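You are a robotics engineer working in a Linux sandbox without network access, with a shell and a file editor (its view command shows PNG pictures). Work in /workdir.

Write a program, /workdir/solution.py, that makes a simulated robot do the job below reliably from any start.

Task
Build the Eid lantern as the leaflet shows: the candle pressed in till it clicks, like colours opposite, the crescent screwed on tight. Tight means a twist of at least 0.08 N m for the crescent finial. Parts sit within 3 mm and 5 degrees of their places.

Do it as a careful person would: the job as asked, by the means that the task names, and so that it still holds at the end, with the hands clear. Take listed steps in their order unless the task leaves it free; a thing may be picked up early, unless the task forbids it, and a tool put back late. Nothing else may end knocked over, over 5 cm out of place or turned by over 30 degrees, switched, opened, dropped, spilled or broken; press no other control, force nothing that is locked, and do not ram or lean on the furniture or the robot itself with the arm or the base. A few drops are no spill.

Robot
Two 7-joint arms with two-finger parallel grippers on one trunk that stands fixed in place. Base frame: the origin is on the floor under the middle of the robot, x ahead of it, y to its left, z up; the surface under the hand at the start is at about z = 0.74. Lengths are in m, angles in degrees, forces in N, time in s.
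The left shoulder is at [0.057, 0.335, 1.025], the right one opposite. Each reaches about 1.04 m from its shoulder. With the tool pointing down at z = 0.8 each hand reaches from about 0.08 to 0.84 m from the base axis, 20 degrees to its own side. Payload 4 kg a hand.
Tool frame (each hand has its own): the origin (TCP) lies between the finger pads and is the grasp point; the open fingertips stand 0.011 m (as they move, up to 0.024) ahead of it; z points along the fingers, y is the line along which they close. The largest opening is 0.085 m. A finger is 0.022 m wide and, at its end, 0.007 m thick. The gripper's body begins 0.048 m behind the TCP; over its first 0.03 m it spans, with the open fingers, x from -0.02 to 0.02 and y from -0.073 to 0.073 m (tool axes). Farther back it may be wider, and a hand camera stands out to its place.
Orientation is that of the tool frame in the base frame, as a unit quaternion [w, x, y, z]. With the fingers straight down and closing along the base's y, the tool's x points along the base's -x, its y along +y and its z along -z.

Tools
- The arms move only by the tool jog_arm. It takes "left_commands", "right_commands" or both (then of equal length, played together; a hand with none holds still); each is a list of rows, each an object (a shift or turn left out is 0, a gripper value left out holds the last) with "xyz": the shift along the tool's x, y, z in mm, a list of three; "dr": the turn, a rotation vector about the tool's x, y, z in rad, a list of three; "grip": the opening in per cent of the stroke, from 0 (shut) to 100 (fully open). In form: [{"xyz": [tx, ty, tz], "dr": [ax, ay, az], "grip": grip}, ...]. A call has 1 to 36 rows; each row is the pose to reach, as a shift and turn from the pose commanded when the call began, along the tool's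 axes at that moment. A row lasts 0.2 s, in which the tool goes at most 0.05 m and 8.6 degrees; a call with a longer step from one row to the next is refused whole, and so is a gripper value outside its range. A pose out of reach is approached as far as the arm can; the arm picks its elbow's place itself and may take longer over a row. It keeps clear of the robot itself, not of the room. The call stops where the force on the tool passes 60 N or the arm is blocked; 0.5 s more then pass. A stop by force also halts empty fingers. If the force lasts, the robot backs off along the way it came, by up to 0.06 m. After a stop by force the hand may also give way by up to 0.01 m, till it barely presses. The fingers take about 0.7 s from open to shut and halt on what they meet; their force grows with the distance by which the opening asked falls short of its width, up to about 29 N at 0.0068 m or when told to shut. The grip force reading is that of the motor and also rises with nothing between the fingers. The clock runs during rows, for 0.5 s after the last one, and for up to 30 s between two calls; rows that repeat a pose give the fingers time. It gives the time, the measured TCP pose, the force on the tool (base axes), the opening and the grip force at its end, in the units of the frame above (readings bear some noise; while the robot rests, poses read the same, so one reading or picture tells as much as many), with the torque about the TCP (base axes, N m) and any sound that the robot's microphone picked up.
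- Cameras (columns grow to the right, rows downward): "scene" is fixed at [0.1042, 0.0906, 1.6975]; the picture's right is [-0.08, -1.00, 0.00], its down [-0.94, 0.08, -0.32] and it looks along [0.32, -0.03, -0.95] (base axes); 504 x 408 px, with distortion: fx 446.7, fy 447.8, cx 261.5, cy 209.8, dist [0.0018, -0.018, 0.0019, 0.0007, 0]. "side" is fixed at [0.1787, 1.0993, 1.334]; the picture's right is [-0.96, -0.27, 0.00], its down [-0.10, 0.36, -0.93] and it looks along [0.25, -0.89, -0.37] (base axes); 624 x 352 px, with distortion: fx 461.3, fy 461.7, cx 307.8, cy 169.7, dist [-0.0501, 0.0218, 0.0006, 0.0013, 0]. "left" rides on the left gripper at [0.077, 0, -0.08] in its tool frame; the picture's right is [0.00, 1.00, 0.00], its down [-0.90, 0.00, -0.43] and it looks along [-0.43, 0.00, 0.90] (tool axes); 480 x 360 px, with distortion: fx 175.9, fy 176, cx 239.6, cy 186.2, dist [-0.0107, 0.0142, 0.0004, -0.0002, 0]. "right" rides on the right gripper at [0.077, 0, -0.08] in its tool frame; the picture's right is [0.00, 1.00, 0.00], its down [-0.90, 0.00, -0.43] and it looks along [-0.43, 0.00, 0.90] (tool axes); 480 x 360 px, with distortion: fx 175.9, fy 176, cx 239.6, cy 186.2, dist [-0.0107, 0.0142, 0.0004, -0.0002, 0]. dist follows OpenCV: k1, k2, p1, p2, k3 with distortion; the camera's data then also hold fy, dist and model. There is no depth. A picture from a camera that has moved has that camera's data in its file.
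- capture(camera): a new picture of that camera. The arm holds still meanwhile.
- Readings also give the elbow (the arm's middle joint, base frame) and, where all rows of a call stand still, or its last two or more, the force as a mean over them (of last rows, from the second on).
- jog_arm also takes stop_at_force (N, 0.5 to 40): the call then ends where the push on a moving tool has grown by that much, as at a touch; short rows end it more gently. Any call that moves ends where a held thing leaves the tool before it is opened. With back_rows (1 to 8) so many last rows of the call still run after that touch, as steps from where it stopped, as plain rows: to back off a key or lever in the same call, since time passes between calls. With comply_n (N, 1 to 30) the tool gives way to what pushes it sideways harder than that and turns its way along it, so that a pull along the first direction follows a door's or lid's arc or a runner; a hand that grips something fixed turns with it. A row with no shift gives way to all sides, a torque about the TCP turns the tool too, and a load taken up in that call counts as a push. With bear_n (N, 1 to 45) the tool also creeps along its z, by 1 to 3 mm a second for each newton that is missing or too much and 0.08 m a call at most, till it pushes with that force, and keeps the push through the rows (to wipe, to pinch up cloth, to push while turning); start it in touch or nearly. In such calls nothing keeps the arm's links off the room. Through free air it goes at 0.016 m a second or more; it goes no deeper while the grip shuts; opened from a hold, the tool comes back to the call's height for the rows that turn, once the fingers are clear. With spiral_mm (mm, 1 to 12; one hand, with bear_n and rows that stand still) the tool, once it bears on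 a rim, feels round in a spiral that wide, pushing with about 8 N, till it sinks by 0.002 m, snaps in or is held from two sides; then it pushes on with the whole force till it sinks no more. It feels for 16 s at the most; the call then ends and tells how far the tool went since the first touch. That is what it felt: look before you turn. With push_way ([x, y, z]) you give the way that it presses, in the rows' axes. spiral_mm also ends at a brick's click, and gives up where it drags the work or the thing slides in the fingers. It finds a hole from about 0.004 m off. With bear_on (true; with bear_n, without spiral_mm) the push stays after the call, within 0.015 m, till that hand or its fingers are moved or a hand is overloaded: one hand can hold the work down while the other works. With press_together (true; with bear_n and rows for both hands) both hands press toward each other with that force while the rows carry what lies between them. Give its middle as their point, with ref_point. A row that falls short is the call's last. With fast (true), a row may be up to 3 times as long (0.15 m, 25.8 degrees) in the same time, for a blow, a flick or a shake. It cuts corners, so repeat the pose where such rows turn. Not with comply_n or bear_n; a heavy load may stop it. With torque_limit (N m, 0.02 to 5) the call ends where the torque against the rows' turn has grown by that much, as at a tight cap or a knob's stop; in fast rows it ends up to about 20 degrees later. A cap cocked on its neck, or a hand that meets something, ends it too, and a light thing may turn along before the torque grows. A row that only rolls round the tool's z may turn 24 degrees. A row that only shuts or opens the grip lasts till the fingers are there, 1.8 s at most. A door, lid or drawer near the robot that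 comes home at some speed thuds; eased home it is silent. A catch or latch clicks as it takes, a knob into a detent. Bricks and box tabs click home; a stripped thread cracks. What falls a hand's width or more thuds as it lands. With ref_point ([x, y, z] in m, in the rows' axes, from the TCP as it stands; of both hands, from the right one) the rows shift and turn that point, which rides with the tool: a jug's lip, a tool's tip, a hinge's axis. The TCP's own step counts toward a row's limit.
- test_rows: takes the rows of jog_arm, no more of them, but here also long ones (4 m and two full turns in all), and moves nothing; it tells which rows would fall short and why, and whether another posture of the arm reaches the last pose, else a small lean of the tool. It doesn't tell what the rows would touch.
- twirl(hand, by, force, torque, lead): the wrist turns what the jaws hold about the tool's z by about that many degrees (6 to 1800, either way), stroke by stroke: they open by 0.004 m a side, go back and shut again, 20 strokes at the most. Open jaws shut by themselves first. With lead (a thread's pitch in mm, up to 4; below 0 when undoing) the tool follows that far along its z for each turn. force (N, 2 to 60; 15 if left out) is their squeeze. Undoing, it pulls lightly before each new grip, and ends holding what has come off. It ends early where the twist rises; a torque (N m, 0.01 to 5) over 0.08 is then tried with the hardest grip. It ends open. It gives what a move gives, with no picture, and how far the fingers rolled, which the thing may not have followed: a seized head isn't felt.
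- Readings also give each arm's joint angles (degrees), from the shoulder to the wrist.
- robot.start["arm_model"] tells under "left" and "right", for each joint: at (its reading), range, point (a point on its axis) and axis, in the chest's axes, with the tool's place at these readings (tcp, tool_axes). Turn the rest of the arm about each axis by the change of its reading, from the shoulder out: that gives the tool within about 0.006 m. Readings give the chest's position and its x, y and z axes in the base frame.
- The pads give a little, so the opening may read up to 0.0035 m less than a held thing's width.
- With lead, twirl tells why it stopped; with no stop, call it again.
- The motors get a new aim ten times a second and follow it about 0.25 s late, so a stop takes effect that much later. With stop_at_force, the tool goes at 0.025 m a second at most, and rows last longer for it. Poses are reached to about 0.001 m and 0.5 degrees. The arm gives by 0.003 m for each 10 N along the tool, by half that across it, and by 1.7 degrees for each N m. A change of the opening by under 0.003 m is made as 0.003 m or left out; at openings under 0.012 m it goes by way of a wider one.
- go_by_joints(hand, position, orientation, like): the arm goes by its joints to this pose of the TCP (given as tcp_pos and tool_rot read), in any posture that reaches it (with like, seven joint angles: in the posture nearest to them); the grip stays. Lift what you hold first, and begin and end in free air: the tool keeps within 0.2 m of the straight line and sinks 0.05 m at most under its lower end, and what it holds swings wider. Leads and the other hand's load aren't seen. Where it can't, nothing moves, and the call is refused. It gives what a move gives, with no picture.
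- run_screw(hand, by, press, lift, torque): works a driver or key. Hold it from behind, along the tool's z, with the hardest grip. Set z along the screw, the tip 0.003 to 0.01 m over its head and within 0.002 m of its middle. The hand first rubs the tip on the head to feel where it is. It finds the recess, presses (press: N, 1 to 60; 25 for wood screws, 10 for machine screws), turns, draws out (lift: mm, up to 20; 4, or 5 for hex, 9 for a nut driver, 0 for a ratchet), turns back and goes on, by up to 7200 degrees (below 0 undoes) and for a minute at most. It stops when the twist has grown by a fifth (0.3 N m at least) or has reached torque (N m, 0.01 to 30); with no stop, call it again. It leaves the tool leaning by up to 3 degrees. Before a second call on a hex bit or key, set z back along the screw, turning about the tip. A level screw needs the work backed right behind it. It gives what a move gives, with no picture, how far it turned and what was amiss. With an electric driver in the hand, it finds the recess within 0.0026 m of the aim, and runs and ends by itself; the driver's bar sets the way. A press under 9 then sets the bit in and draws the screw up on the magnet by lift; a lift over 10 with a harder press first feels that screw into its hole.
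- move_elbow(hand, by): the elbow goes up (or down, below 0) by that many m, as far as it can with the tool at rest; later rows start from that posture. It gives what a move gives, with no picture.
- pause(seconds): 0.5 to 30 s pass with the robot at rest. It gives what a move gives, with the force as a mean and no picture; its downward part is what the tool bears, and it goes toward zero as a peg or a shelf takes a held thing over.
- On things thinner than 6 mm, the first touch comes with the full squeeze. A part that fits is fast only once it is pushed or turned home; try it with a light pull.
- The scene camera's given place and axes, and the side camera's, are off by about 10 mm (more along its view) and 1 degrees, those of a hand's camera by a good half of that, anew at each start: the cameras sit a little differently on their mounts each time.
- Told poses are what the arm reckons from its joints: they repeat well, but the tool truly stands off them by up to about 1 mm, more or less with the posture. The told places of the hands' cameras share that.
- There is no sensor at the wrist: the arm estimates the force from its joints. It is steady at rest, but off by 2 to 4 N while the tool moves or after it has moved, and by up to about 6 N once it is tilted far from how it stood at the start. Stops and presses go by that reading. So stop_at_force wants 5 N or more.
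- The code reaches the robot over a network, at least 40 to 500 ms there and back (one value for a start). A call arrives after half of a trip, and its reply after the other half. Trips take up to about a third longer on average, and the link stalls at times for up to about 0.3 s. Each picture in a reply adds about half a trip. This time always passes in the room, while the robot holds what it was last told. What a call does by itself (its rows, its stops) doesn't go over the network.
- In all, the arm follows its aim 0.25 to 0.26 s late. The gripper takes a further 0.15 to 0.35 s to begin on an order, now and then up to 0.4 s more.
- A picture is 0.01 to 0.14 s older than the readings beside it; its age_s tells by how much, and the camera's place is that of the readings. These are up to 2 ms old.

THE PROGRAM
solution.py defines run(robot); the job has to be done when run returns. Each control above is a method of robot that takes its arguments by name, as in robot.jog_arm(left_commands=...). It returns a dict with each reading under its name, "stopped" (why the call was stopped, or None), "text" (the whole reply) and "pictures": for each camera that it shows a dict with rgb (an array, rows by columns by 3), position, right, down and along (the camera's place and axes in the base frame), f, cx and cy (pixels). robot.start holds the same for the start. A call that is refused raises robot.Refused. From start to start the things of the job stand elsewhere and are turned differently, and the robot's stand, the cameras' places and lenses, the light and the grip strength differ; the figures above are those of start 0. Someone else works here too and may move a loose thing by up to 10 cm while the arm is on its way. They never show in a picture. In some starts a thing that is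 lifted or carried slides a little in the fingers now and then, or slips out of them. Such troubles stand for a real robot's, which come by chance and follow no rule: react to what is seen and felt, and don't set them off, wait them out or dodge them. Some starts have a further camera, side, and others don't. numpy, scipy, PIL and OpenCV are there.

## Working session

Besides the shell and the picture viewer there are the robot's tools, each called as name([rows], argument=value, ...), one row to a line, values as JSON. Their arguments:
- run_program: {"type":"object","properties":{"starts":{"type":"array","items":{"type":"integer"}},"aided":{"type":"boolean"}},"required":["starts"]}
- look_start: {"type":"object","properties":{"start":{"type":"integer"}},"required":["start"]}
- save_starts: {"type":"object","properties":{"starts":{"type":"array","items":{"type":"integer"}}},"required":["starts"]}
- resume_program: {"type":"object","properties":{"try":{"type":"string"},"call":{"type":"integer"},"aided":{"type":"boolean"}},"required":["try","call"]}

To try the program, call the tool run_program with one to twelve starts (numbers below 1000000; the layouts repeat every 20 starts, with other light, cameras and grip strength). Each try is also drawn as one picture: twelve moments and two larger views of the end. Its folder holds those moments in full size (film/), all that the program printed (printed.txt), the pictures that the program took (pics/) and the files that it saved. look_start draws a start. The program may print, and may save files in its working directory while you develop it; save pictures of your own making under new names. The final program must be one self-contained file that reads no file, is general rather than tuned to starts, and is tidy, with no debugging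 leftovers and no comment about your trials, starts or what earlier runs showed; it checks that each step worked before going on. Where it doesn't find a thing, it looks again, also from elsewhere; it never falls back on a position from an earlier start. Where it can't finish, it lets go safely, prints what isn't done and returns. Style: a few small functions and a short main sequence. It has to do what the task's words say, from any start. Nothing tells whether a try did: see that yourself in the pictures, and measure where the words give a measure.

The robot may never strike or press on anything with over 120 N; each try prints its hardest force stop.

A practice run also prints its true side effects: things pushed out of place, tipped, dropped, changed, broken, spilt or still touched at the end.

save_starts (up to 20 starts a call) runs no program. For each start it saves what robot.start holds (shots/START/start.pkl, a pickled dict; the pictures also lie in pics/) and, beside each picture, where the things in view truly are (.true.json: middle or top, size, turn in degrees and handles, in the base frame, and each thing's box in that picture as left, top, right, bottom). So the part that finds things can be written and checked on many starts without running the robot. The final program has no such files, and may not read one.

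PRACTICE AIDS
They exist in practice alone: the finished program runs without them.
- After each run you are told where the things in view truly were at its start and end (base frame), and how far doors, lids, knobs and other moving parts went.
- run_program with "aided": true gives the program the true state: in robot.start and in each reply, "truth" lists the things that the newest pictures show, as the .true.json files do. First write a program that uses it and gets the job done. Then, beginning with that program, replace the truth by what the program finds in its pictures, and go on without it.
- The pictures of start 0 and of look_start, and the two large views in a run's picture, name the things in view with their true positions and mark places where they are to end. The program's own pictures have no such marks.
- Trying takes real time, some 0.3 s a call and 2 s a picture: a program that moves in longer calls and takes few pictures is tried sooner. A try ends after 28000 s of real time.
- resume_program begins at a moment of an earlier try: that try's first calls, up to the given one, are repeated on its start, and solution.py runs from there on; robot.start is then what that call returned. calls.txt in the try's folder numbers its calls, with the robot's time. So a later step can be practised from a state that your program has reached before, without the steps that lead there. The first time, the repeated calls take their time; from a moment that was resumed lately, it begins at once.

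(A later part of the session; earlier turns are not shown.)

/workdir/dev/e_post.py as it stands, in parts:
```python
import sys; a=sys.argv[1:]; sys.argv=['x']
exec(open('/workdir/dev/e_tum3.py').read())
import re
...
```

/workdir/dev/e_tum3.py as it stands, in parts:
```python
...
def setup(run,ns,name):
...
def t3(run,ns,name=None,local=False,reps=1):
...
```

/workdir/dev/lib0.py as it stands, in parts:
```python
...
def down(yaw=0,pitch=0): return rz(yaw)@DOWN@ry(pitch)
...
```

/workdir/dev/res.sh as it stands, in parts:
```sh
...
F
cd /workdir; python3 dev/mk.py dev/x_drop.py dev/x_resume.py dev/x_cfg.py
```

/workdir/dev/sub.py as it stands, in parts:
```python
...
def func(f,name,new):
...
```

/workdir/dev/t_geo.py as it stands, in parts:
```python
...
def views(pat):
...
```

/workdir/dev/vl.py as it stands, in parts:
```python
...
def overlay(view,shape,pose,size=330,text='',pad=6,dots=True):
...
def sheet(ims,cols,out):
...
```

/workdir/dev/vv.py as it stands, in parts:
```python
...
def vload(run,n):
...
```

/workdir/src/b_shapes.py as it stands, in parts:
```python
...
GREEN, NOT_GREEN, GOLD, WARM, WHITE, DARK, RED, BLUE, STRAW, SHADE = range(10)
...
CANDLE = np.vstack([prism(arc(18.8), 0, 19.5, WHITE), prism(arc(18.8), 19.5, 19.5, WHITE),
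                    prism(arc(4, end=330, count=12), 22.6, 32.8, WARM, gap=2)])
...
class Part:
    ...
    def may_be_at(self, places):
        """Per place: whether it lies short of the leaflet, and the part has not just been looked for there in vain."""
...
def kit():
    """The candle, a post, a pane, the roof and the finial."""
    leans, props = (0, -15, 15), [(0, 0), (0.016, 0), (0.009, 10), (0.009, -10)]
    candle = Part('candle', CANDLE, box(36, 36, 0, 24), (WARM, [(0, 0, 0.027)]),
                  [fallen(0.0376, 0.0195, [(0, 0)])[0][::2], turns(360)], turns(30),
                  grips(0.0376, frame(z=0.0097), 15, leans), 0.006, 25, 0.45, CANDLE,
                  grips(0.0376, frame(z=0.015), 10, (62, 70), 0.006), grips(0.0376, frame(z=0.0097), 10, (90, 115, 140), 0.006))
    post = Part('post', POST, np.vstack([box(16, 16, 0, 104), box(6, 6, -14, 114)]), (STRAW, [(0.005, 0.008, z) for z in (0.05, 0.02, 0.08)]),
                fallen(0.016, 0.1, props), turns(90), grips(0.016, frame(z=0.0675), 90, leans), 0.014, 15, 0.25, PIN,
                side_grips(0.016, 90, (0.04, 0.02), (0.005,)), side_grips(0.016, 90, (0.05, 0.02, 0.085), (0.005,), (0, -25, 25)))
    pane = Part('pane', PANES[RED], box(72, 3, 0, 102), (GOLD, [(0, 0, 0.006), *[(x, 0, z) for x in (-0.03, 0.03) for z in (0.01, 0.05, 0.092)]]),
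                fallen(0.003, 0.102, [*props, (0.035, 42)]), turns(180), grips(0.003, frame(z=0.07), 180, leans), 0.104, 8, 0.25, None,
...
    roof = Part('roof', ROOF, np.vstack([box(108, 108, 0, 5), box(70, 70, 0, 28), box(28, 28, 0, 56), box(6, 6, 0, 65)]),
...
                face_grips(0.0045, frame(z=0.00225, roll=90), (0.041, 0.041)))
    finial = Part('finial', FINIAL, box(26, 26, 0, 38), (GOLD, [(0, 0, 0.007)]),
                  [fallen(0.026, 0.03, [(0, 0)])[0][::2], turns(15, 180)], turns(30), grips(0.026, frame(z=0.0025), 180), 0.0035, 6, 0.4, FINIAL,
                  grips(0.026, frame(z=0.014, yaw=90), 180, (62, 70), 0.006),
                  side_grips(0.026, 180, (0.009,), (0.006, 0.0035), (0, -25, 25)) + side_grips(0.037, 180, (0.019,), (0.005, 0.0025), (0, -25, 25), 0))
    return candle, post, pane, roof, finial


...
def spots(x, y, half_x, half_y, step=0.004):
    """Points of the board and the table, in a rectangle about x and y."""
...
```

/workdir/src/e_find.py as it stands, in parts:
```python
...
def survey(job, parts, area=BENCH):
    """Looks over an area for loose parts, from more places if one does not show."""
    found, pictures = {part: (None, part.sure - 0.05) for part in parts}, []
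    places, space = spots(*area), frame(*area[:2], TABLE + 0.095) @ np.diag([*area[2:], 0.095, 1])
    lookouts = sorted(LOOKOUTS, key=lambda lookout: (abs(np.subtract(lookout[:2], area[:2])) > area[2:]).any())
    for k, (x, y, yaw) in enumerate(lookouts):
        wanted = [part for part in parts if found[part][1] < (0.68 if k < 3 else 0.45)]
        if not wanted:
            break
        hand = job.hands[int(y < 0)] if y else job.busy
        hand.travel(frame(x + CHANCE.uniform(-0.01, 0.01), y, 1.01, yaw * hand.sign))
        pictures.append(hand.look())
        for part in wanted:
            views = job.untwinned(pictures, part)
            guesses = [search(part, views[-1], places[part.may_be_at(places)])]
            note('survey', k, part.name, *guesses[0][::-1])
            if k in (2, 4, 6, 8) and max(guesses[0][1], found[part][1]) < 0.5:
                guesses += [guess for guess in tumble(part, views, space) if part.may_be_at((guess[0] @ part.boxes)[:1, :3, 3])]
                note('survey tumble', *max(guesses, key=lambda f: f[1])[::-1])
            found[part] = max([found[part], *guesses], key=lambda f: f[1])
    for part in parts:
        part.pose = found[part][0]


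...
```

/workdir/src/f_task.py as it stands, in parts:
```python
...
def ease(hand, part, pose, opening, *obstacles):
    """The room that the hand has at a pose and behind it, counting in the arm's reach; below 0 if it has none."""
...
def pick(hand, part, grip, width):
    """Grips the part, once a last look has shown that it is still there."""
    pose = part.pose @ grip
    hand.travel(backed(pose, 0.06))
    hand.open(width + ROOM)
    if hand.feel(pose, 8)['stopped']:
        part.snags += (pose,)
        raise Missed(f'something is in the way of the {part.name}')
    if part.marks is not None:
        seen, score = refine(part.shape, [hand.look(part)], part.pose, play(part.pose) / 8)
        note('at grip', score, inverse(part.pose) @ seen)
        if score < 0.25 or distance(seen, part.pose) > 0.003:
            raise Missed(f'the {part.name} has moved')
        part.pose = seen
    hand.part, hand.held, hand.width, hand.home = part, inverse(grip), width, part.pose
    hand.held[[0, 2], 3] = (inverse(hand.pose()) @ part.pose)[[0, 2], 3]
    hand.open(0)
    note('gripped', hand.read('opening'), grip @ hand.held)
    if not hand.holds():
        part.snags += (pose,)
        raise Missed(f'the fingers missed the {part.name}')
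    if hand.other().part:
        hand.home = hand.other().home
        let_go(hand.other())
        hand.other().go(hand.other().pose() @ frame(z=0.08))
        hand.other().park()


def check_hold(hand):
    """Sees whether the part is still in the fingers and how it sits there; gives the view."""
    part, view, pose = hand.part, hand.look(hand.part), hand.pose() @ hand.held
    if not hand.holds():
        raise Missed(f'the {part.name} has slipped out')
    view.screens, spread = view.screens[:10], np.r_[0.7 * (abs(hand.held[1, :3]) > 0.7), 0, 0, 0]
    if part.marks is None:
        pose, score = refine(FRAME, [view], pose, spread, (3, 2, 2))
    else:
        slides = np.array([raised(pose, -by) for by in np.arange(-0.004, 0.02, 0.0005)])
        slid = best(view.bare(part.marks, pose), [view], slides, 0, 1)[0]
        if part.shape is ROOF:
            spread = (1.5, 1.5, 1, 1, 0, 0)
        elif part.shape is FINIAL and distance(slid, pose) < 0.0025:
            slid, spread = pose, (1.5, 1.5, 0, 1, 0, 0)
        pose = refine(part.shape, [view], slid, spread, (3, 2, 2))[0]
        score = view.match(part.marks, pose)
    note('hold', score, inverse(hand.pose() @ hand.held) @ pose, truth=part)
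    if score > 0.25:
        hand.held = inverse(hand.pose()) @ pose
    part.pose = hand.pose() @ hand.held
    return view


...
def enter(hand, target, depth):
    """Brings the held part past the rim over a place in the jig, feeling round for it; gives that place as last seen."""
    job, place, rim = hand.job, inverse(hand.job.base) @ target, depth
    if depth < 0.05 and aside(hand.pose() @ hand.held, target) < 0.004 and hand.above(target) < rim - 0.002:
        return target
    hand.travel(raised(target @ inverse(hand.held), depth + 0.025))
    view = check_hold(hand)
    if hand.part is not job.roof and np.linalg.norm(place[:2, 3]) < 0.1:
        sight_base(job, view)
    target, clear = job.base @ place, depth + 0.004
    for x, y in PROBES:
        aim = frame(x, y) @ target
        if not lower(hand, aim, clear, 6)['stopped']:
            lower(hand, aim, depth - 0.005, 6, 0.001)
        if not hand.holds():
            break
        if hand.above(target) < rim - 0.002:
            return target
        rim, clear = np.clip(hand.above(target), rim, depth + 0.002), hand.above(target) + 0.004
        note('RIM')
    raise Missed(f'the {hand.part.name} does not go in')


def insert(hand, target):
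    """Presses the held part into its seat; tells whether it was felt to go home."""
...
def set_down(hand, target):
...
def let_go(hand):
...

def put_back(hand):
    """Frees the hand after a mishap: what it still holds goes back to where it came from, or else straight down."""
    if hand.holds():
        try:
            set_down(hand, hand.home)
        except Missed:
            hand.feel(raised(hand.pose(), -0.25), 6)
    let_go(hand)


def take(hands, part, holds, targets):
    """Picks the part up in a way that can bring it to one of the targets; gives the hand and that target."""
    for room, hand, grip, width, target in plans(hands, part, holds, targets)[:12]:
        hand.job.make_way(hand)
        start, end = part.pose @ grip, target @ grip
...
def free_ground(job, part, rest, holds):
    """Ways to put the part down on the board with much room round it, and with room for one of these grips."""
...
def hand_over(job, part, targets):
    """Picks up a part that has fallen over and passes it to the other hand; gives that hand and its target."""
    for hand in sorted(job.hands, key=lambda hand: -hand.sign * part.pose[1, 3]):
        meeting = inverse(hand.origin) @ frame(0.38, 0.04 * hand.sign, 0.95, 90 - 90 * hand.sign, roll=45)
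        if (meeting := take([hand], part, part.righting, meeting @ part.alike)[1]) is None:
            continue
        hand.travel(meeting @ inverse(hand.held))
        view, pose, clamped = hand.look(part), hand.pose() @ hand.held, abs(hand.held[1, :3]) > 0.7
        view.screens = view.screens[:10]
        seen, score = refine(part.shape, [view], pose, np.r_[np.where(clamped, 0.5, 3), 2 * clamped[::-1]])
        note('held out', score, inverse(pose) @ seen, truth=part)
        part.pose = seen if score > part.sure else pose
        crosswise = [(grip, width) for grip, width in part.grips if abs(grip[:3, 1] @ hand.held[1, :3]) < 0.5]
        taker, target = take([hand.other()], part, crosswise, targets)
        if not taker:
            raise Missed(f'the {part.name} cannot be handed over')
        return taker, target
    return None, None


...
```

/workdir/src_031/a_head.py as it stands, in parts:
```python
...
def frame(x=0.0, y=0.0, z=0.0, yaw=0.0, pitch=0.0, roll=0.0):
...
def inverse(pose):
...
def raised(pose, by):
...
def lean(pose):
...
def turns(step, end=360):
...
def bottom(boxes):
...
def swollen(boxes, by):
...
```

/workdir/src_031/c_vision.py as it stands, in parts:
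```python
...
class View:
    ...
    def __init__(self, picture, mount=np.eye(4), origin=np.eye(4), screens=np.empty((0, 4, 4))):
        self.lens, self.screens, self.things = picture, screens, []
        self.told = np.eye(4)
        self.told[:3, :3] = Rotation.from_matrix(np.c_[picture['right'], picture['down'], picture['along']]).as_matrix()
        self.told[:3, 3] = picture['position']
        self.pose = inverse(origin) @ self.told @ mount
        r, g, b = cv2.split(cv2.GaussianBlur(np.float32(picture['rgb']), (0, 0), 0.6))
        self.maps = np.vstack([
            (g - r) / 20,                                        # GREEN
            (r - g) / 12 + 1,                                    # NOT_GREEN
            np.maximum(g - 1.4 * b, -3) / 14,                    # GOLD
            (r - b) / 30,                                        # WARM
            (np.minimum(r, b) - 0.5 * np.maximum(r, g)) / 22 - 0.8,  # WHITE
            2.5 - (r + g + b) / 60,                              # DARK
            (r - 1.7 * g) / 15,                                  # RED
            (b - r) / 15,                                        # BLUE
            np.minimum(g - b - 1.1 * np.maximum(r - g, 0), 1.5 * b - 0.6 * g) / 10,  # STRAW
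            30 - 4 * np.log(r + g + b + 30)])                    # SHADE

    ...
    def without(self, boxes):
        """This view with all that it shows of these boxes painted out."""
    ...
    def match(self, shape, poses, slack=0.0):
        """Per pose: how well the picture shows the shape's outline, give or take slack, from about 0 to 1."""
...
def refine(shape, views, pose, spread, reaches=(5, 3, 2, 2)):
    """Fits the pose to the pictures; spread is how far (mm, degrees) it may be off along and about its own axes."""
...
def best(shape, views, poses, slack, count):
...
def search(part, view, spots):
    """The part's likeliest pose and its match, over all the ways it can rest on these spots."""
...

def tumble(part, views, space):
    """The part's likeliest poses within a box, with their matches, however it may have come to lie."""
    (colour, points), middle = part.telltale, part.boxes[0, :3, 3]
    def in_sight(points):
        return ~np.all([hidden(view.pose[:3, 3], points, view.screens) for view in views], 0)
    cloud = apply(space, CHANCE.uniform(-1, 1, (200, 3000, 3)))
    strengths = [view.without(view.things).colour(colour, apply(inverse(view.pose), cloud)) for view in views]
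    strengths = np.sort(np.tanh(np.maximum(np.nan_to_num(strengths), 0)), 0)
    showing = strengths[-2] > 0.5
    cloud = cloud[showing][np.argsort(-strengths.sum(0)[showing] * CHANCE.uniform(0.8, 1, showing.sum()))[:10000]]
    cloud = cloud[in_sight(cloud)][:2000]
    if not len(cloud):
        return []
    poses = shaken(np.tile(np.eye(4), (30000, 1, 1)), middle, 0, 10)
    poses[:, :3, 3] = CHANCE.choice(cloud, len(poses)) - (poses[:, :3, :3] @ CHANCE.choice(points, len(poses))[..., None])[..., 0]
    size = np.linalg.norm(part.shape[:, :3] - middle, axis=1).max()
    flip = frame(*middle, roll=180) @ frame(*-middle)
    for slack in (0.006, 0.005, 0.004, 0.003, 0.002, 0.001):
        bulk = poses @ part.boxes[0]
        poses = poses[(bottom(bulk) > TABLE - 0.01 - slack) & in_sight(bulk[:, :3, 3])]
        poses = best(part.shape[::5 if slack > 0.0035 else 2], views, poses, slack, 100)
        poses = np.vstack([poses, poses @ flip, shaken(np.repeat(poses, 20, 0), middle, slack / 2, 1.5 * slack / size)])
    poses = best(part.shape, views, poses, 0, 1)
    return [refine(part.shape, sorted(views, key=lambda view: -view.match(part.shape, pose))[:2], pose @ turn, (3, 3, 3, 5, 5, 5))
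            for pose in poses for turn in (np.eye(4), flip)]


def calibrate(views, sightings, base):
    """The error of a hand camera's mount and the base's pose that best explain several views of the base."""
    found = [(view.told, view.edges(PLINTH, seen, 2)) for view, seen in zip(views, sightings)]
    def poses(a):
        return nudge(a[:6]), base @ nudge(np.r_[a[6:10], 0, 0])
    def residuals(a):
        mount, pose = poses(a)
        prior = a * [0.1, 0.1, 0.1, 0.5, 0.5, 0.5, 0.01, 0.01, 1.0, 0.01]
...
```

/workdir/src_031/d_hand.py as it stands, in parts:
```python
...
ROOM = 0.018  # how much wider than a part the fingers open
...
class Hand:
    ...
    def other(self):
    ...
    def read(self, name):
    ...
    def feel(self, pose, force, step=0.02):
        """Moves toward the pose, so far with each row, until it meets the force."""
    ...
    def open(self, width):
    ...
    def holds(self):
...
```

View /workdir/v/m.png

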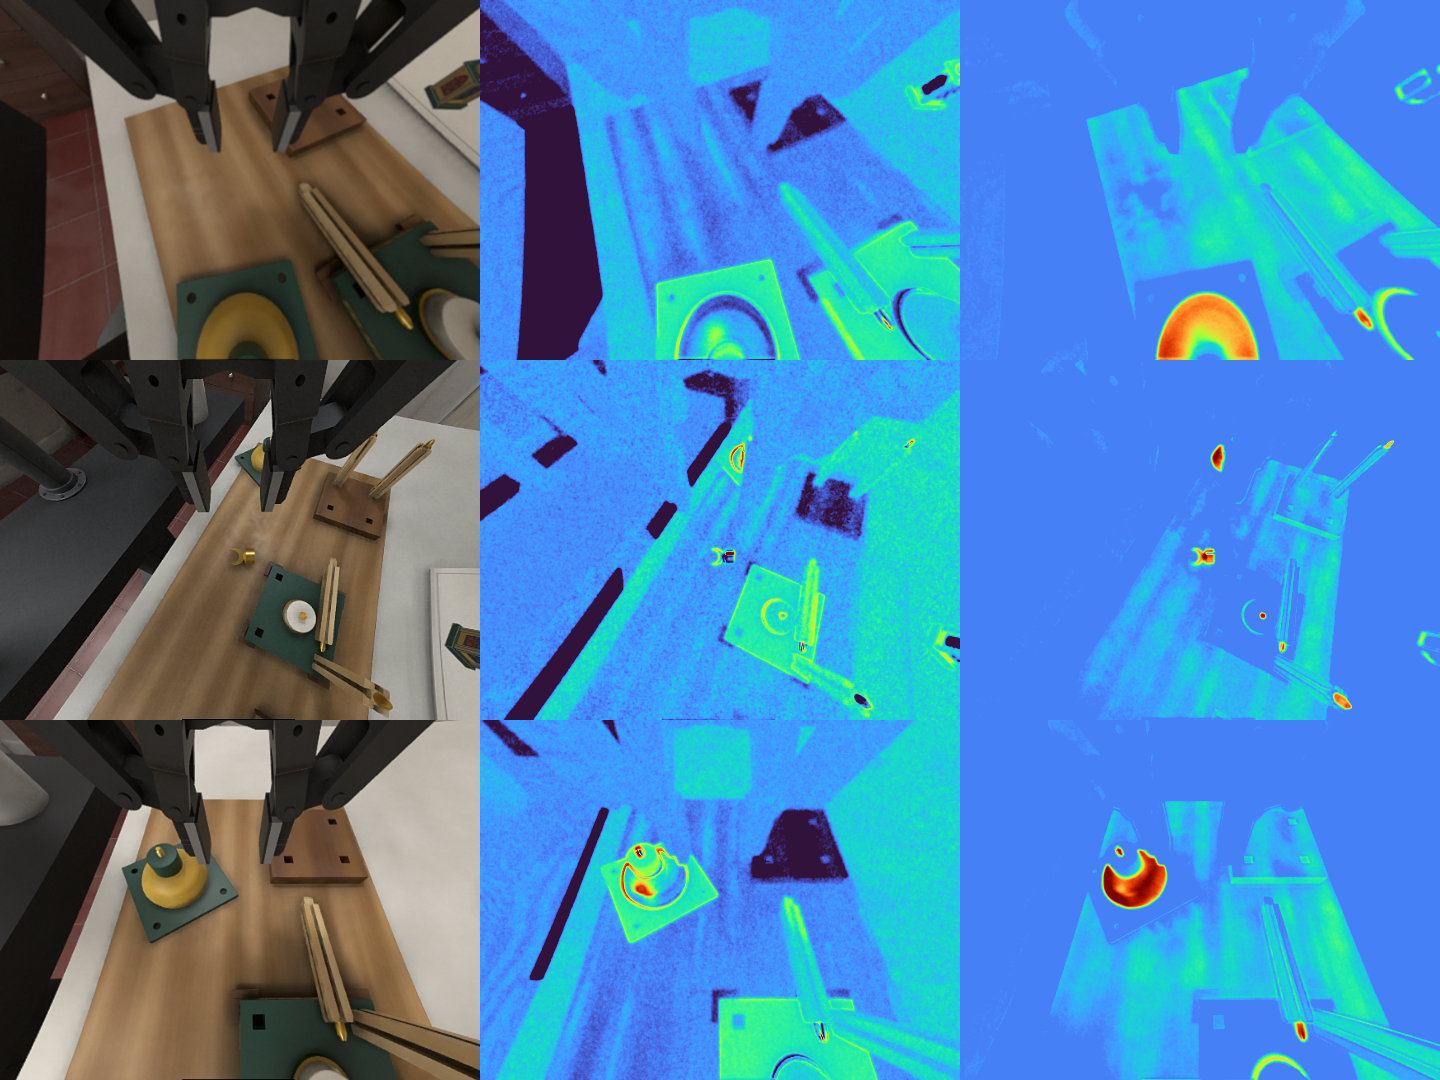

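```bash
cd /workdir && cat > /tmp/ed5.py <<'EOF'
import sys; sys.path.insert(0,'dev'); from sub import *
sub('c_vision.py',
("np.minimum(g - b - 1.1 * np.maximum(r - g, 0), 1.5 * b - 0.6 * g) / 10,  # STRAW","np.min([g - b - 1.1 * (r - g), 1.5 * b - 0.6 * g, r - g], 0) / 10,  # STRAW"),
("""    strengths = np.sort(np.tanh(np.maximum(np.nan_to_num(strengths), 0)), 0)
    showing = strengths[-2] > 0.5
""","""    strengths = np.sort(np.clip(np.nan_to_num(strengths), 0, 2.5), 0)
    showing = strengths[-2] > max(0.55, 0.6 * strengths[-2].max())
"""))
sub('b_shapes.py',("(STRAW, [(0.005, 0.008, z) for z in (0.05, 0.02, 0.08)])","(GOLD, [(0, 0, 0.108)])"))
EOF
python3 /tmp/ed5.py; (OMP_NUM_THREADS=1 python3 dev/e_post.py 0 > /tmp/k0.txt 2>&1 & OMP_NUM_THREADS=1 python3 dev/e_post.py 1 > /tmp/k1.txt 2>&1; wait); cat /tmp/k0.txt /tmp/k1.txt
```

```text
was 0.349 033_start33 44 2 post t100 0.26 l100 e37 | 0.46 l100 e2 4.5s
was 0.404 033_start33 46 2 post t100 0.46 l99 e1 | 0.46 l99 e1 4.4s
was 0.328 033_start33 64 2 post t90 0.52 l90 e1 | 0.52 l90 e1 3.9s
was 0.528 033_start33 71 2 post t90 0.54 l90 e1 | 0.55 l90 e3 3.0s
was 0.496 033_start33 75 2 post t90 0.52 l90 e2 | 0.52 l90 e2 3.9s
was 0.464 033_start33 77 2 post t90 0.53 l90 e2 | 0.53 l90 e2 3.6s
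was 0.508 033_start33 92 2 post t90 0.54 l90 e2 | 0.54 l90 e2 3.3s
was 0.527 033_start34 43 2 post t90 0.52 l91 e2 | 0.52 l91 e2 3.3s
was 0.466 033_start34 60 2 post t90 0.46 l90 e1 | 0.46 l90 e1 3.4s
was 0.445 033_start34 72 2 post t90 0.43 l90 e2 | 0.44 l90 e2 4.2s
was 0.469 033_start34 99 2 post t90 0.48 l90 e2 | 0.47 l90 e1 3.4s
was 0.226 033_start34 129 2 post t74 0.56 l74 e2 | 0.56 l74 e2 4.0s
was 0.218 033_start34 131 2 post t74 0.51 l74 e2 | 0.51 l74 e2 3.4s
was 0.191 033_start34 142 2 post t74 0.05 l94 e92 | 0.03 l108 e111 4.6s
was 0.0455 was 0.439 032_start20 68 2 post t77 0.61 l77 e1 | 0.34 l103 e39 3.4s
was 0.349 033_start33 44 2 post t100 0.28 l96 e29 | 0.46 l100 e2 5.5s
was 0.404 033_start33 46 2 post t100 0.48 l99 e0 | 0.48 l99 e0 3.6s
was 0.328 033_start33 64 2 post t90 0.53 l90 e1 | 0.53 l90 e1 3.9s
was 0.528 033_start33 71 2 post t90 0.56 l90 e3 | 0.56 l90 e3 3.1s
was 0.496 033_start33 75 2 post t90 0.53 l90 e2 | 0.51 l90 e2 3.3s
was 0.464 033_start33 77 2 post t90 0.54 l90 e2 | 0.54 l90 e2 3.9s
was 0.508 033_start33 92 2 post t90 0.55 l90 e2 | 0.55 l90 e2 3.7s
was 0.527 033_start34 43 2 post t90 0.54 l90 e2 | 0.54 l90 e2 3.1s
was 0.466 033_start34 60 2 post t90 0.47 l90 e1 | 0.47 l90 e1 3.2s
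was 0.445 033_start34 72 2 post t90 0.43 l90 e2 | 0.43 l90 e2 3.9s
was 0.469 033_start34 99 2 post t90 0.48 l90 e3 | 0.48 l90 e3 4.1s
was 0.226 033_start34 129 2 post t74 0.57 l74 e2 | 0.57 l74 e2 3.6s
was 0.218 033_start34 131 2 post t74 0.52 l74 e2 | 0.52 l74 e2 3.5s
was 0.191 033_start34 142 2 post t74 0.09 l85 e90 | 0.08 l95 e125 3.7s
was 0.0455 was 0.439 032_start20 68 2 post t77 0.12 l79 e84 | 0.11 l130 e77 4.5s
```

```bash
cd /workdir && cp src/c_vision.py /tmp/c_before.py && cat > dev/e_post2.py <<'EOF'
import sys; a=sys.argv[1:]; sys.argv=['x']
exec(open('/workdir/dev/e_tum3.py').read())
src=open('/workdir/src/c_vision.py').read(); src=src[src.index('def tumble'):src.index('def calibrate')]
if a[0]=='anchor':
    src=src.replace("        poses = np.vstack([poses, poses @ flip, ","""        both = np.vstack([poses, poses @ flip]); tips = (both @ np.r_[points[0], 1])[:, :3]; anch = both.copy()
        anch[:, :3, 3] += cloud[np.linalg.norm(cloud - tips[:, None], axis=2).argmin(1)] - tips
        poses = np.vstack([both, anch, """)
if a[0]=='fine': src=src.replace("(0.006, 0.005, 0.004, 0.003, 0.002, 0.001)","(0.004, 0.0035, 0.003, 0.002, 0.002, 0.001)")
if a[0]=='wide': src=src.replace("slack, 100)","slack, 400 if slack > 0.0045 else 100)").replace("np.repeat(poses, 20, 0)","np.repeat(poses, 12, 0)")
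exec(src)
for run,n in (('033_start33',44),('032_start20',68),('033_start34',129),('033_start33',64)): t3(run,[n-1+1,n+1] if 0 else [n,n+1],'post',local=True,reps=6)
EOF
for p in "base anchor" "fine wide"; do for v in $p; do OMP_NUM_THREADS=1 python3 dev/e_post2.py $v > /tmp/k_$v.txt 2>&1 & done; wait; done; tail -n 5 /tmp/k_*.txt
```

```text
==> /tmp/k_anchor.txt <==
033_start33 44 2 post t100 0.26 l100 e37 | 0.46 l100 e2 | 0.38 l100 e7 | 0.32 l108 e18 | 0.26 l100 e37 | 0.45 l100 e2 4.1s
032_start20 68 2 post t77 0.52 l103 e2 | 0.11 l101 e83 | 0.37 l77 e28 | 0.60 l77 e1 | 0.37 l77 e27 | 0.34 l103 e16 3.3s
033_start34 129 2 post t74 0.56 l74 e2 | 0.56 l74 e2 | 0.56 l74 e2 | 0.56 l74 e2 | 0.56 l74 e2 | 0.56 l74 e2 3.6s
033_start33 64 2 post t90 0.52 l90 e1 | 0.52 l90 e1 | 0.52 l90 e1 | 0.52 l90 e1 | 0.52 l90 e1 | 0.52 l90 e1 3.4s

==> /tmp/k_base.txt <==
033_start33 44 2 post t100 0.26 l100 e37 | 0.46 l100 e2 | 0.30 l80 e21 | 0.32 l108 e18 | 0.33 l109 e26 | 0.34 l80 e16 4.4s
032_start20 68 2 post t77 0.48 l103 e9 | 0.10 l90 e88 | 0.43 l103 e17 | 0.60 l77 e1 | 0.61 l77 e1 | 0.44 l103 e15 3.5s
033_start34 129 2 post t74 0.56 l74 e2 | 0.56 l74 e2 | 0.56 l74 e2 | 0.56 l74 e2 | 0.56 l74 e2 | 0.56 l74 e2 3.8s
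033_start33 64 2 post t90 0.52 l90 e1 | 0.52 l90 e1 | 0.52 l90 e1 | 0.52 l90 e1 | 0.52 l90 e1 | 0.52 l90 e1 3.2s

==> /tmp/k_fine.txt <==
033_start33 44 2 post t100 0.26 l100 e37 | 0.47 l99 e2 | 0.30 l80 e21 | 0.30 l80 e21 | 0.47 l99 e2 | 0.30 l80 e21 3.5s
032_start20 68 2 post t77 0.52 l103 e2 | 0.12 l115 e123 | 0.43 l103 e19 | 0.60 l77 e1 | 0.25 l78 e14 | 0.44 l103 e15 3.0s
033_start34 129 2 post t74 0.56 l74 e2 | 0.56 l74 e2 | 0.56 l74 e2 | 0.56 l74 e2 | 0.56 l74 e2 | 0.56 l74 e2 3.3s
033_start33 64 2 post t90 0.52 l90 e1 | 0.52 l90 e1 | 0.52 l90 e1 | 0.52 l90 e1 | 0.52 l90 e1 | 0.52 l90 e1 3.1s

==> /tmp/k_wide.txt <==
033_start33 44 2 post t100 0.43 l99 e9 | 0.47 l100 e2 | 0.46 l100 e2 | 0.27 l59 e15 | 0.45 l100 e2 | 0.46 l100 e2 3.4s
032_start20 68 2 post t77 0.52 l103 e2 | 0.43 l103 e17 | 0.52 l103 e2 | 0.44 l103 e15 | 0.48 l103 e9 | 0.42 l103 e17 3.0s
033_start34 129 2 post t74 0.56 l74 e2 | 0.56 l74 e2 | 0.56 l74 e2 | 0.56 l74 e2 | 0.56 l74 e2 | 0.56 l74 e2 3.3s
033_start33 64 2 post t90 0.52 l90 e1 | 0.52 l90 e1 | 0.52 l90 e1 | 0.52 l90 e1 | 0.52 l90 e1 | 0.52 l90 e1 3.0s
```

```bash
cd /workdir && cat > /tmp/ed6.py <<'EOF'
import sys; sys.path.insert(0,'dev'); from sub import *
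sub('c_vision.py',
("""    poses = best(part.shape, views, poses, 0, 1)
    return [refine(part.shape, sorted(views, key=lambda view: -view.match(part.shape, pose))[:2], pose @ turn, (3, 3, 3, 5, 5, 5))
            for pose in poses for turn in (np.eye(4), flip)]
""","""    found, slides = [], np.array([frame(z=z) for z in np.arange(-0.04, 0.041, 0.002)])
    for pose, turn in itertools.product(best(part.shape, views, poses, 0, 1), (np.eye(4), flip)):
        pair = sorted(views, key=lambda view: -view.match(part.shape, pose))[:2]
        pose = refine(part.shape, pair, pose @ turn, (3, 3, 3, 5, 5, 5))[0]
        found.append(refine(part.shape, pair, best(part.shape, pair, pose @ slides, 0, 1)[0], (3, 3, 3, 5, 5, 5)))
    return found
"""))
EOF
python3 /tmp/ed6.py; sed -i 's/if a\[0\]==.anchor.:/if a[0]=="anchor":/' dev/e_post2.py; for v in base wide; do OMP_NUM_THREADS=1 python3 dev/e_post2.py $v > /tmp/k_$v.txt 2>&1 & done; wait; tail -n 5 /tmp/k_base.txt /tmp/k_wide.txt
```

```text
==> /tmp/k_base.txt <==
033_start33 44 2 post t100 0.47 l99 e2 | 0.47 l99 e2 | 0.47 l99 e2 | 0.37 l76 e15 | 0.36 l75 e17 | 0.47 l99 e2 3.4s
032_start20 68 2 post t77 0.60 l77 e1 | 0.14 l119 e101 | 0.60 l77 e1 | 0.60 l77 e1 | 0.60 l77 e1 | 0.60 l77 e1 3.5s
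033_start34 129 2 post t74 0.56 l74 e2 | 0.56 l74 e2 | 0.56 l74 e2 | 0.56 l74 e2 | 0.56 l74 e2 | 0.56 l74 e2 3.8s
033_start33 64 2 post t90 0.52 l90 e1 | 0.52 l90 e1 | 0.52 l90 e1 | 0.52 l90 e1 | 0.52 l90 e1 | 0.52 l90 e1 3.1s

==> /tmp/k_wide.txt <==
033_start33 44 2 post t100 0.47 l99 e2 | 0.47 l99 e2 | 0.47 l99 e2 | 0.24 l60 e13 | 0.47 l99 e2 | 0.47 l99 e2 3.5s
032_start20 68 2 post t77 0.60 l77 e1 | 0.60 l77 e1 | 0.60 l77 e1 | 0.60 l77 e1 | 0.60 l77 e1 | 0.60 l77 e1 3.5s
033_start34 129 2 post t74 0.56 l74 e2 | 0.56 l74 e2 | 0.56 l74 e2 | 0.56 l74 e2 | 0.56 l74 e2 | 0.56 l74 e2 3.7s
033_start33 64 2 post t90 0.52 l90 e1 | 0.52 l90 e1 | 0.52 l90 e1 | 0.52 l90 e1 | 0.52 l90 e1 | 0.52 l90 e1 3.2s
```

```bash
cd /workdir && cat > /tmp/ed7.py <<'EOF'
import sys; sys.path.insert(0,'dev'); from sub import *
sub('c_vision.py',("slack, 100)","slack, 300)"),("np.repeat(poses, 20, 0)","np.repeat(poses, 12, 0)"))
EOF
python3 /tmp/ed7.py; python3 - <<'EOF'
import sys; sys.argv=['x']
exec(open('/workdir/dev/vv.py').read().split("if __name__")[0])
ims=[]
for n in range(23,32):
    d,v=vload('033_start30',n); P=frame(-0.056,0.131,0.746); 
    t=[t for t in d['truth'] if 'candle' in t['name']]
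    if t:
        print(n,t[0]['centre'],t[0]['tilt']); ims.append(overlay(v,CANDLE,P,300,str(n),pad=14,dots=False))
sheet(ims,5,'/workdir/v/m.png')
EOF
```

```text
23 [0.361, 0.238, 0.76] 136
24 [0.361, 0.238, 0.76] 136
25 [0.361, 0.238, 0.76] 136
26 [0.361, 0.238, 0.76] 136
27 [0.361, 0.238, 0.76] 136
28 [0.361, 0.238, 0.76] 136
29 [0.361, 0.238, 0.76] 136
30 [0.361, 0.238, 0.76] 136
31 [0.361, 0.238, 0.76] 136
```

View /workdir/v/m.png

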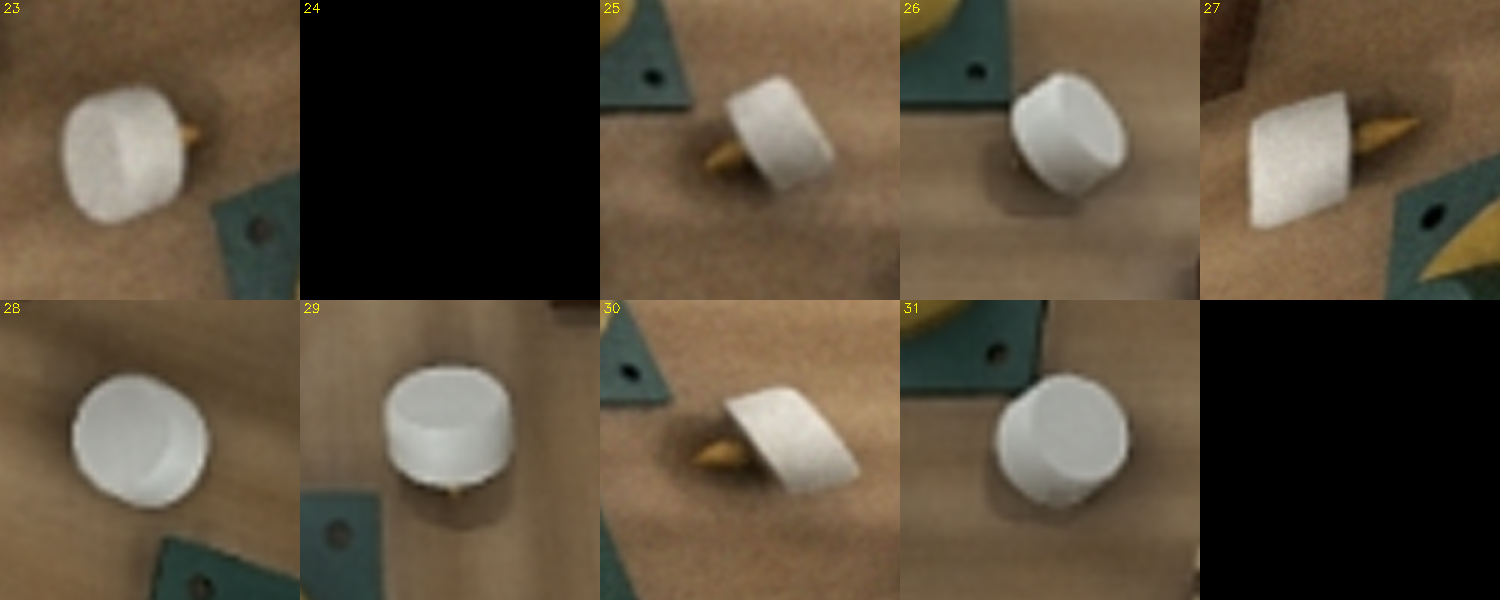

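```bash
cd /workdir && cat > /tmp/ed8.py <<'EOF'
import sys; sys.path.insert(0,'dev'); from sub import *
sub('b_shapes.py',
("[fallen(0.0376, 0.0195, [(0, 0)])[0][::2], turns(360)], turns(30),","[turns(360), *[rests[::2] for rests in fallen(0.0376, 0.0195, [(0, 0), (0.0013, -46)])]], turns(30),"))
s=open('src/b_shapes.py').read()
s=s.replace("[turns(360), *[rests[::2] for rests in fallen(0.0376, 0.0195, [(0, 0), (0.0013, -46)])]], turns(30),","[fallen(0.0376, 0.0195, 0, 0), turns(360), fallen(0.0376, 0.0195, 0.0013, -46)], turns(30),")
s=s.replace("fallen(0.016, 0.1, props)","[fallen(0.016, 0.1, *prop, 6) for prop in props]")
s=s.replace("fallen(0.003, 0.102, [*props, (0.035, 42)])","[fallen(0.003, 0.102, *prop, 6) for prop in (*props, (0.035, 42))]")
s=s.replace("fallen(0.026, 0.03, [(0, 0)])[0][::2]","fallen(0.026, 0.03, 0, 0)")
open('src/b_shapes.py','w').write(s)
func('b_shapes.py','fallen','''
def fallen(thickness, height, lift, tilt, step=12):
    """A part lying with its middle raised by so much and its top tilted up by so many degrees, turned all round."""
    return turns(step) @ frame(z=thickness / 2 + lift, roll=90 - tilt) @ frame(z=-height / 2)
''')
sub('e_find.py',
("""            guesses = [search(part, views[-1], places[part.may_be_at(places)])]
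""","""            guesses = [search(part, views[-1].without(swollen(views[-1].things, 0.002)), places[part.may_be_at(places)])]
"""))
sub('f_task.py',
("    if part.marks is not None:\n        seen, score","    if part.marks is not None and not hand.other().part:\n        seen, score"),
('''how it sits there; gives the view."""''','''how it sits there; gives the view and the match."""'''),
("[raised(pose, -by) for by in np.arange(-0.004, 0.02, 0.0005)]","[pose @ frame(z=-by) for by in np.arange(-0.008, 0.02, 0.0005)]"),
("""    part.pose = hand.pose() @ hand.held
    return view
""","""    part.pose = hand.pose() @ hand.held
    return view, score
"""),
("    view = check_hold(hand)\n","    view, _ = check_hold(hand)\n"),
("        if not taker:\n","        if not taker or check_hold(taker)[1] < 0.25:\n"))
func('f_task.py','put_back','''
def put_back(hand):
    """Frees the hand after a mishap: what it still holds goes back, or else onto free ground, or else straight down."""
    part, grip = hand.part, inverse(hand.held)
    if hand.holds():
        places = [hand.home, *free_ground(hand.job, part, frame(z=-bottom(part.boxes).min()), [(grip, hand.width)])]
        for place in [place for place in places if ease(hand, part, place @ grip, hand.width + ROOM) > 0][:2]:
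            with suppress(Missed):
                set_down(hand, place)
                break
        else:
            hand.feel(raised(hand.pose(), -0.25 * hand.holds()), 6)
    let_go(hand)
''')
s=open('dev/x_drop.py').read()
open('dev/x_drop.py','w').write(s)
EOF
python3 /tmp/ed8.py && cat > dev/x_cfg.py <<'EOF'
DROP=dict(names=('candle','post'),stop='red pane',p=0.75,far=0.75); SEED=2
EOF
python3 dev/mk.py dev/x_drop.py dev/x_cfg.py; sed -n '/^def kit/,/^SEATS/p' src/b_shapes.py; cat > dev/e_srch.py <<'EOF'
import sys; sys.argv=['x']
exec(open('/workdir/dev/e_tum3.py').read())
for run,ns,name in (('033_start34',range(120,129),'post'),('033_start34',(148,151,156,165),'post'),('032_start20',range(40,45),'post'),('033_start30',range(23,32),'candle')):
    part,vs,T,d=setup(run,list(ns),name); out=[]; t0=time.time()
    for v in vs:
        S=spots(0,0,0.28,0.45); p,s=search(part,v.without(swollen(v.things,0.002)),S[part.may_be_at(S)])
        out.append('-' if p is None else '%.2f l%.0f e%.0f'%(s,lean(p),1000*np.linalg.norm((p@part.boxes)[0,:3,3]-T[0][0]) if T else -1))
    print(run,name,' | '.join(out),'%.1fs'%((time.time()-t0)/len(vs)))
EOF
python3 dev/e_srch.py
```

```text
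1280 lines
def kit():
    """The candle, a post, a pane, the roof and the finial."""
    leans, props = (0, -15, 15), [(0, 0), (0.016, 0), (0.009, 10), (0.009, -10)]
    candle = Part('candle', CANDLE, box(36, 36, 0, 24), (WARM, [(0, 0, 0.027)]),
                  [fallen(0.0376, 0.0195, 0, 0), turns(360), fallen(0.0376, 0.0195, 0.0013, -46)], turns(30),
                  grips(0.0376, frame(z=0.0097), 15, leans), 0.006, 25, 0.45, CANDLE,
                  grips(0.0376, frame(z=0.015), 10, (62, 70), 0.006), grips(0.0376, frame(z=0.0097), 10, (90, 115, 140), 0.006))
    post = Part('post', POST, np.vstack([box(16, 16, 0, 104), box(6, 6, -14, 114)]), (GOLD, [(0, 0, 0.108)]),
                [fallen(0.016, 0.1, *prop, 6) for prop in props], turns(90), grips(0.016, frame(z=0.0675), 90, leans), 0.014, 15, 0.25, PIN,
                side_grips(0.016, 90, (0.04, 0.02), (0.005,)), side_grips(0.016, 90, (0.05, 0.02, 0.085), (0.005,), (0, -25, 25)))
    pane = Part('pane', PANES[RED], box(72, 3, 0, 102), (GOLD, [(0, 0, 0.006), *[(x, 0, z) for x in (-0.03, 0.03) for z in (0.01, 0.05, 0.092)]]),
                [fallen(0.003, 0.102, *prop, 6) for prop in (*props, (0.035, 42))], turns(180), grips(0.003, frame(z=0.07), 180, leans), 0.104, 8, 0.25, None,
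                side_grips(0.072, 180, (0.045, 0.035, 0.02), (0.006, 0.0025)), side_grips(0.072, 180, (0.05, 0.035, 0.02, 0.07, 0.088), (0.006, 0.0025), (0, -25, 25)) + face_grips(0.003, frame(z=0.051), (0.029, 0.014)))
    roof = Part('roof', ROOF, np.vstack([box(108, 108, 0, 5), box(70, 70, 0, 28), box(28, 28, 0, 56), box(6, 6, 0, 65)]),
                (GOLD, [(0.028, 0, 0.02)]), [turns(7.5, 90)], turns(90), grips(0.030, frame(z=0.0405), 15, leans), 0.010, 12, 0.4, ROOF,
                face_grips(0.0045, frame(z=0.00225, roll=90), (0.041, 0.041)))
    finial = Part('finial', FINIAL, box(26, 26, 0, 38), (GOLD, [(0, 0, 0.007)]),
                  [fallen(0.026, 0.03, 0, 0), turns(15, 180)], turns(30), grips(0.026, frame(z=0.0025), 180), 0.0035, 6, 0.4, FINIAL,
                  grips(0.026, frame(z=0.014, yaw=90), 180, (62, 70), 0.006),
                  side_grips(0.026, 180, (0.009,), (0.006, 0.0035), (0, -25, 25)) + side_grips(0.037, 180, (0.019,), (0.005, 0.0025), (0, -25, 25), 0))
    return candle, post, pane, roof, finial


SEATS = [frame(), *[frame(0.041 * i, 0.041 * j) for i, j in CORNERS],  # on the base, in the order of the leaflet
033_start34 post 0.39 l80 e4 | 0.37 l90 e20 | 0.45 l90 e14 | 0.29 l90 e7 | 0.46 l90 e25 | 0.31 l80 e7 | 0.14 l90 e154 | 0.28 l80 e7 | 0.30 l80 e9 5.7s
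033_start34 post 0.14 l80 e6 | 0.46 l80 e4 | 0.46 l90 e15 | 0.13 l80 e148 4.7s
032_start20 post 0.26 l80 e2 | 0.32 l80 e1 | 0.25 l80 e7 | 0.43 l90 e6 | 0.14 l80 e2 4.8s
033_start30 candle 0.61 l90 e5 | 0.31 l136 e470 | 0.67 l136 e6 | 0.48 l136 e195 | 0.75 l136 e7 | 0.46 l90 e9 | 0.39 l90 e5 | 0.59 l136 e6 | 0.41 l90 e8 7.0s
```

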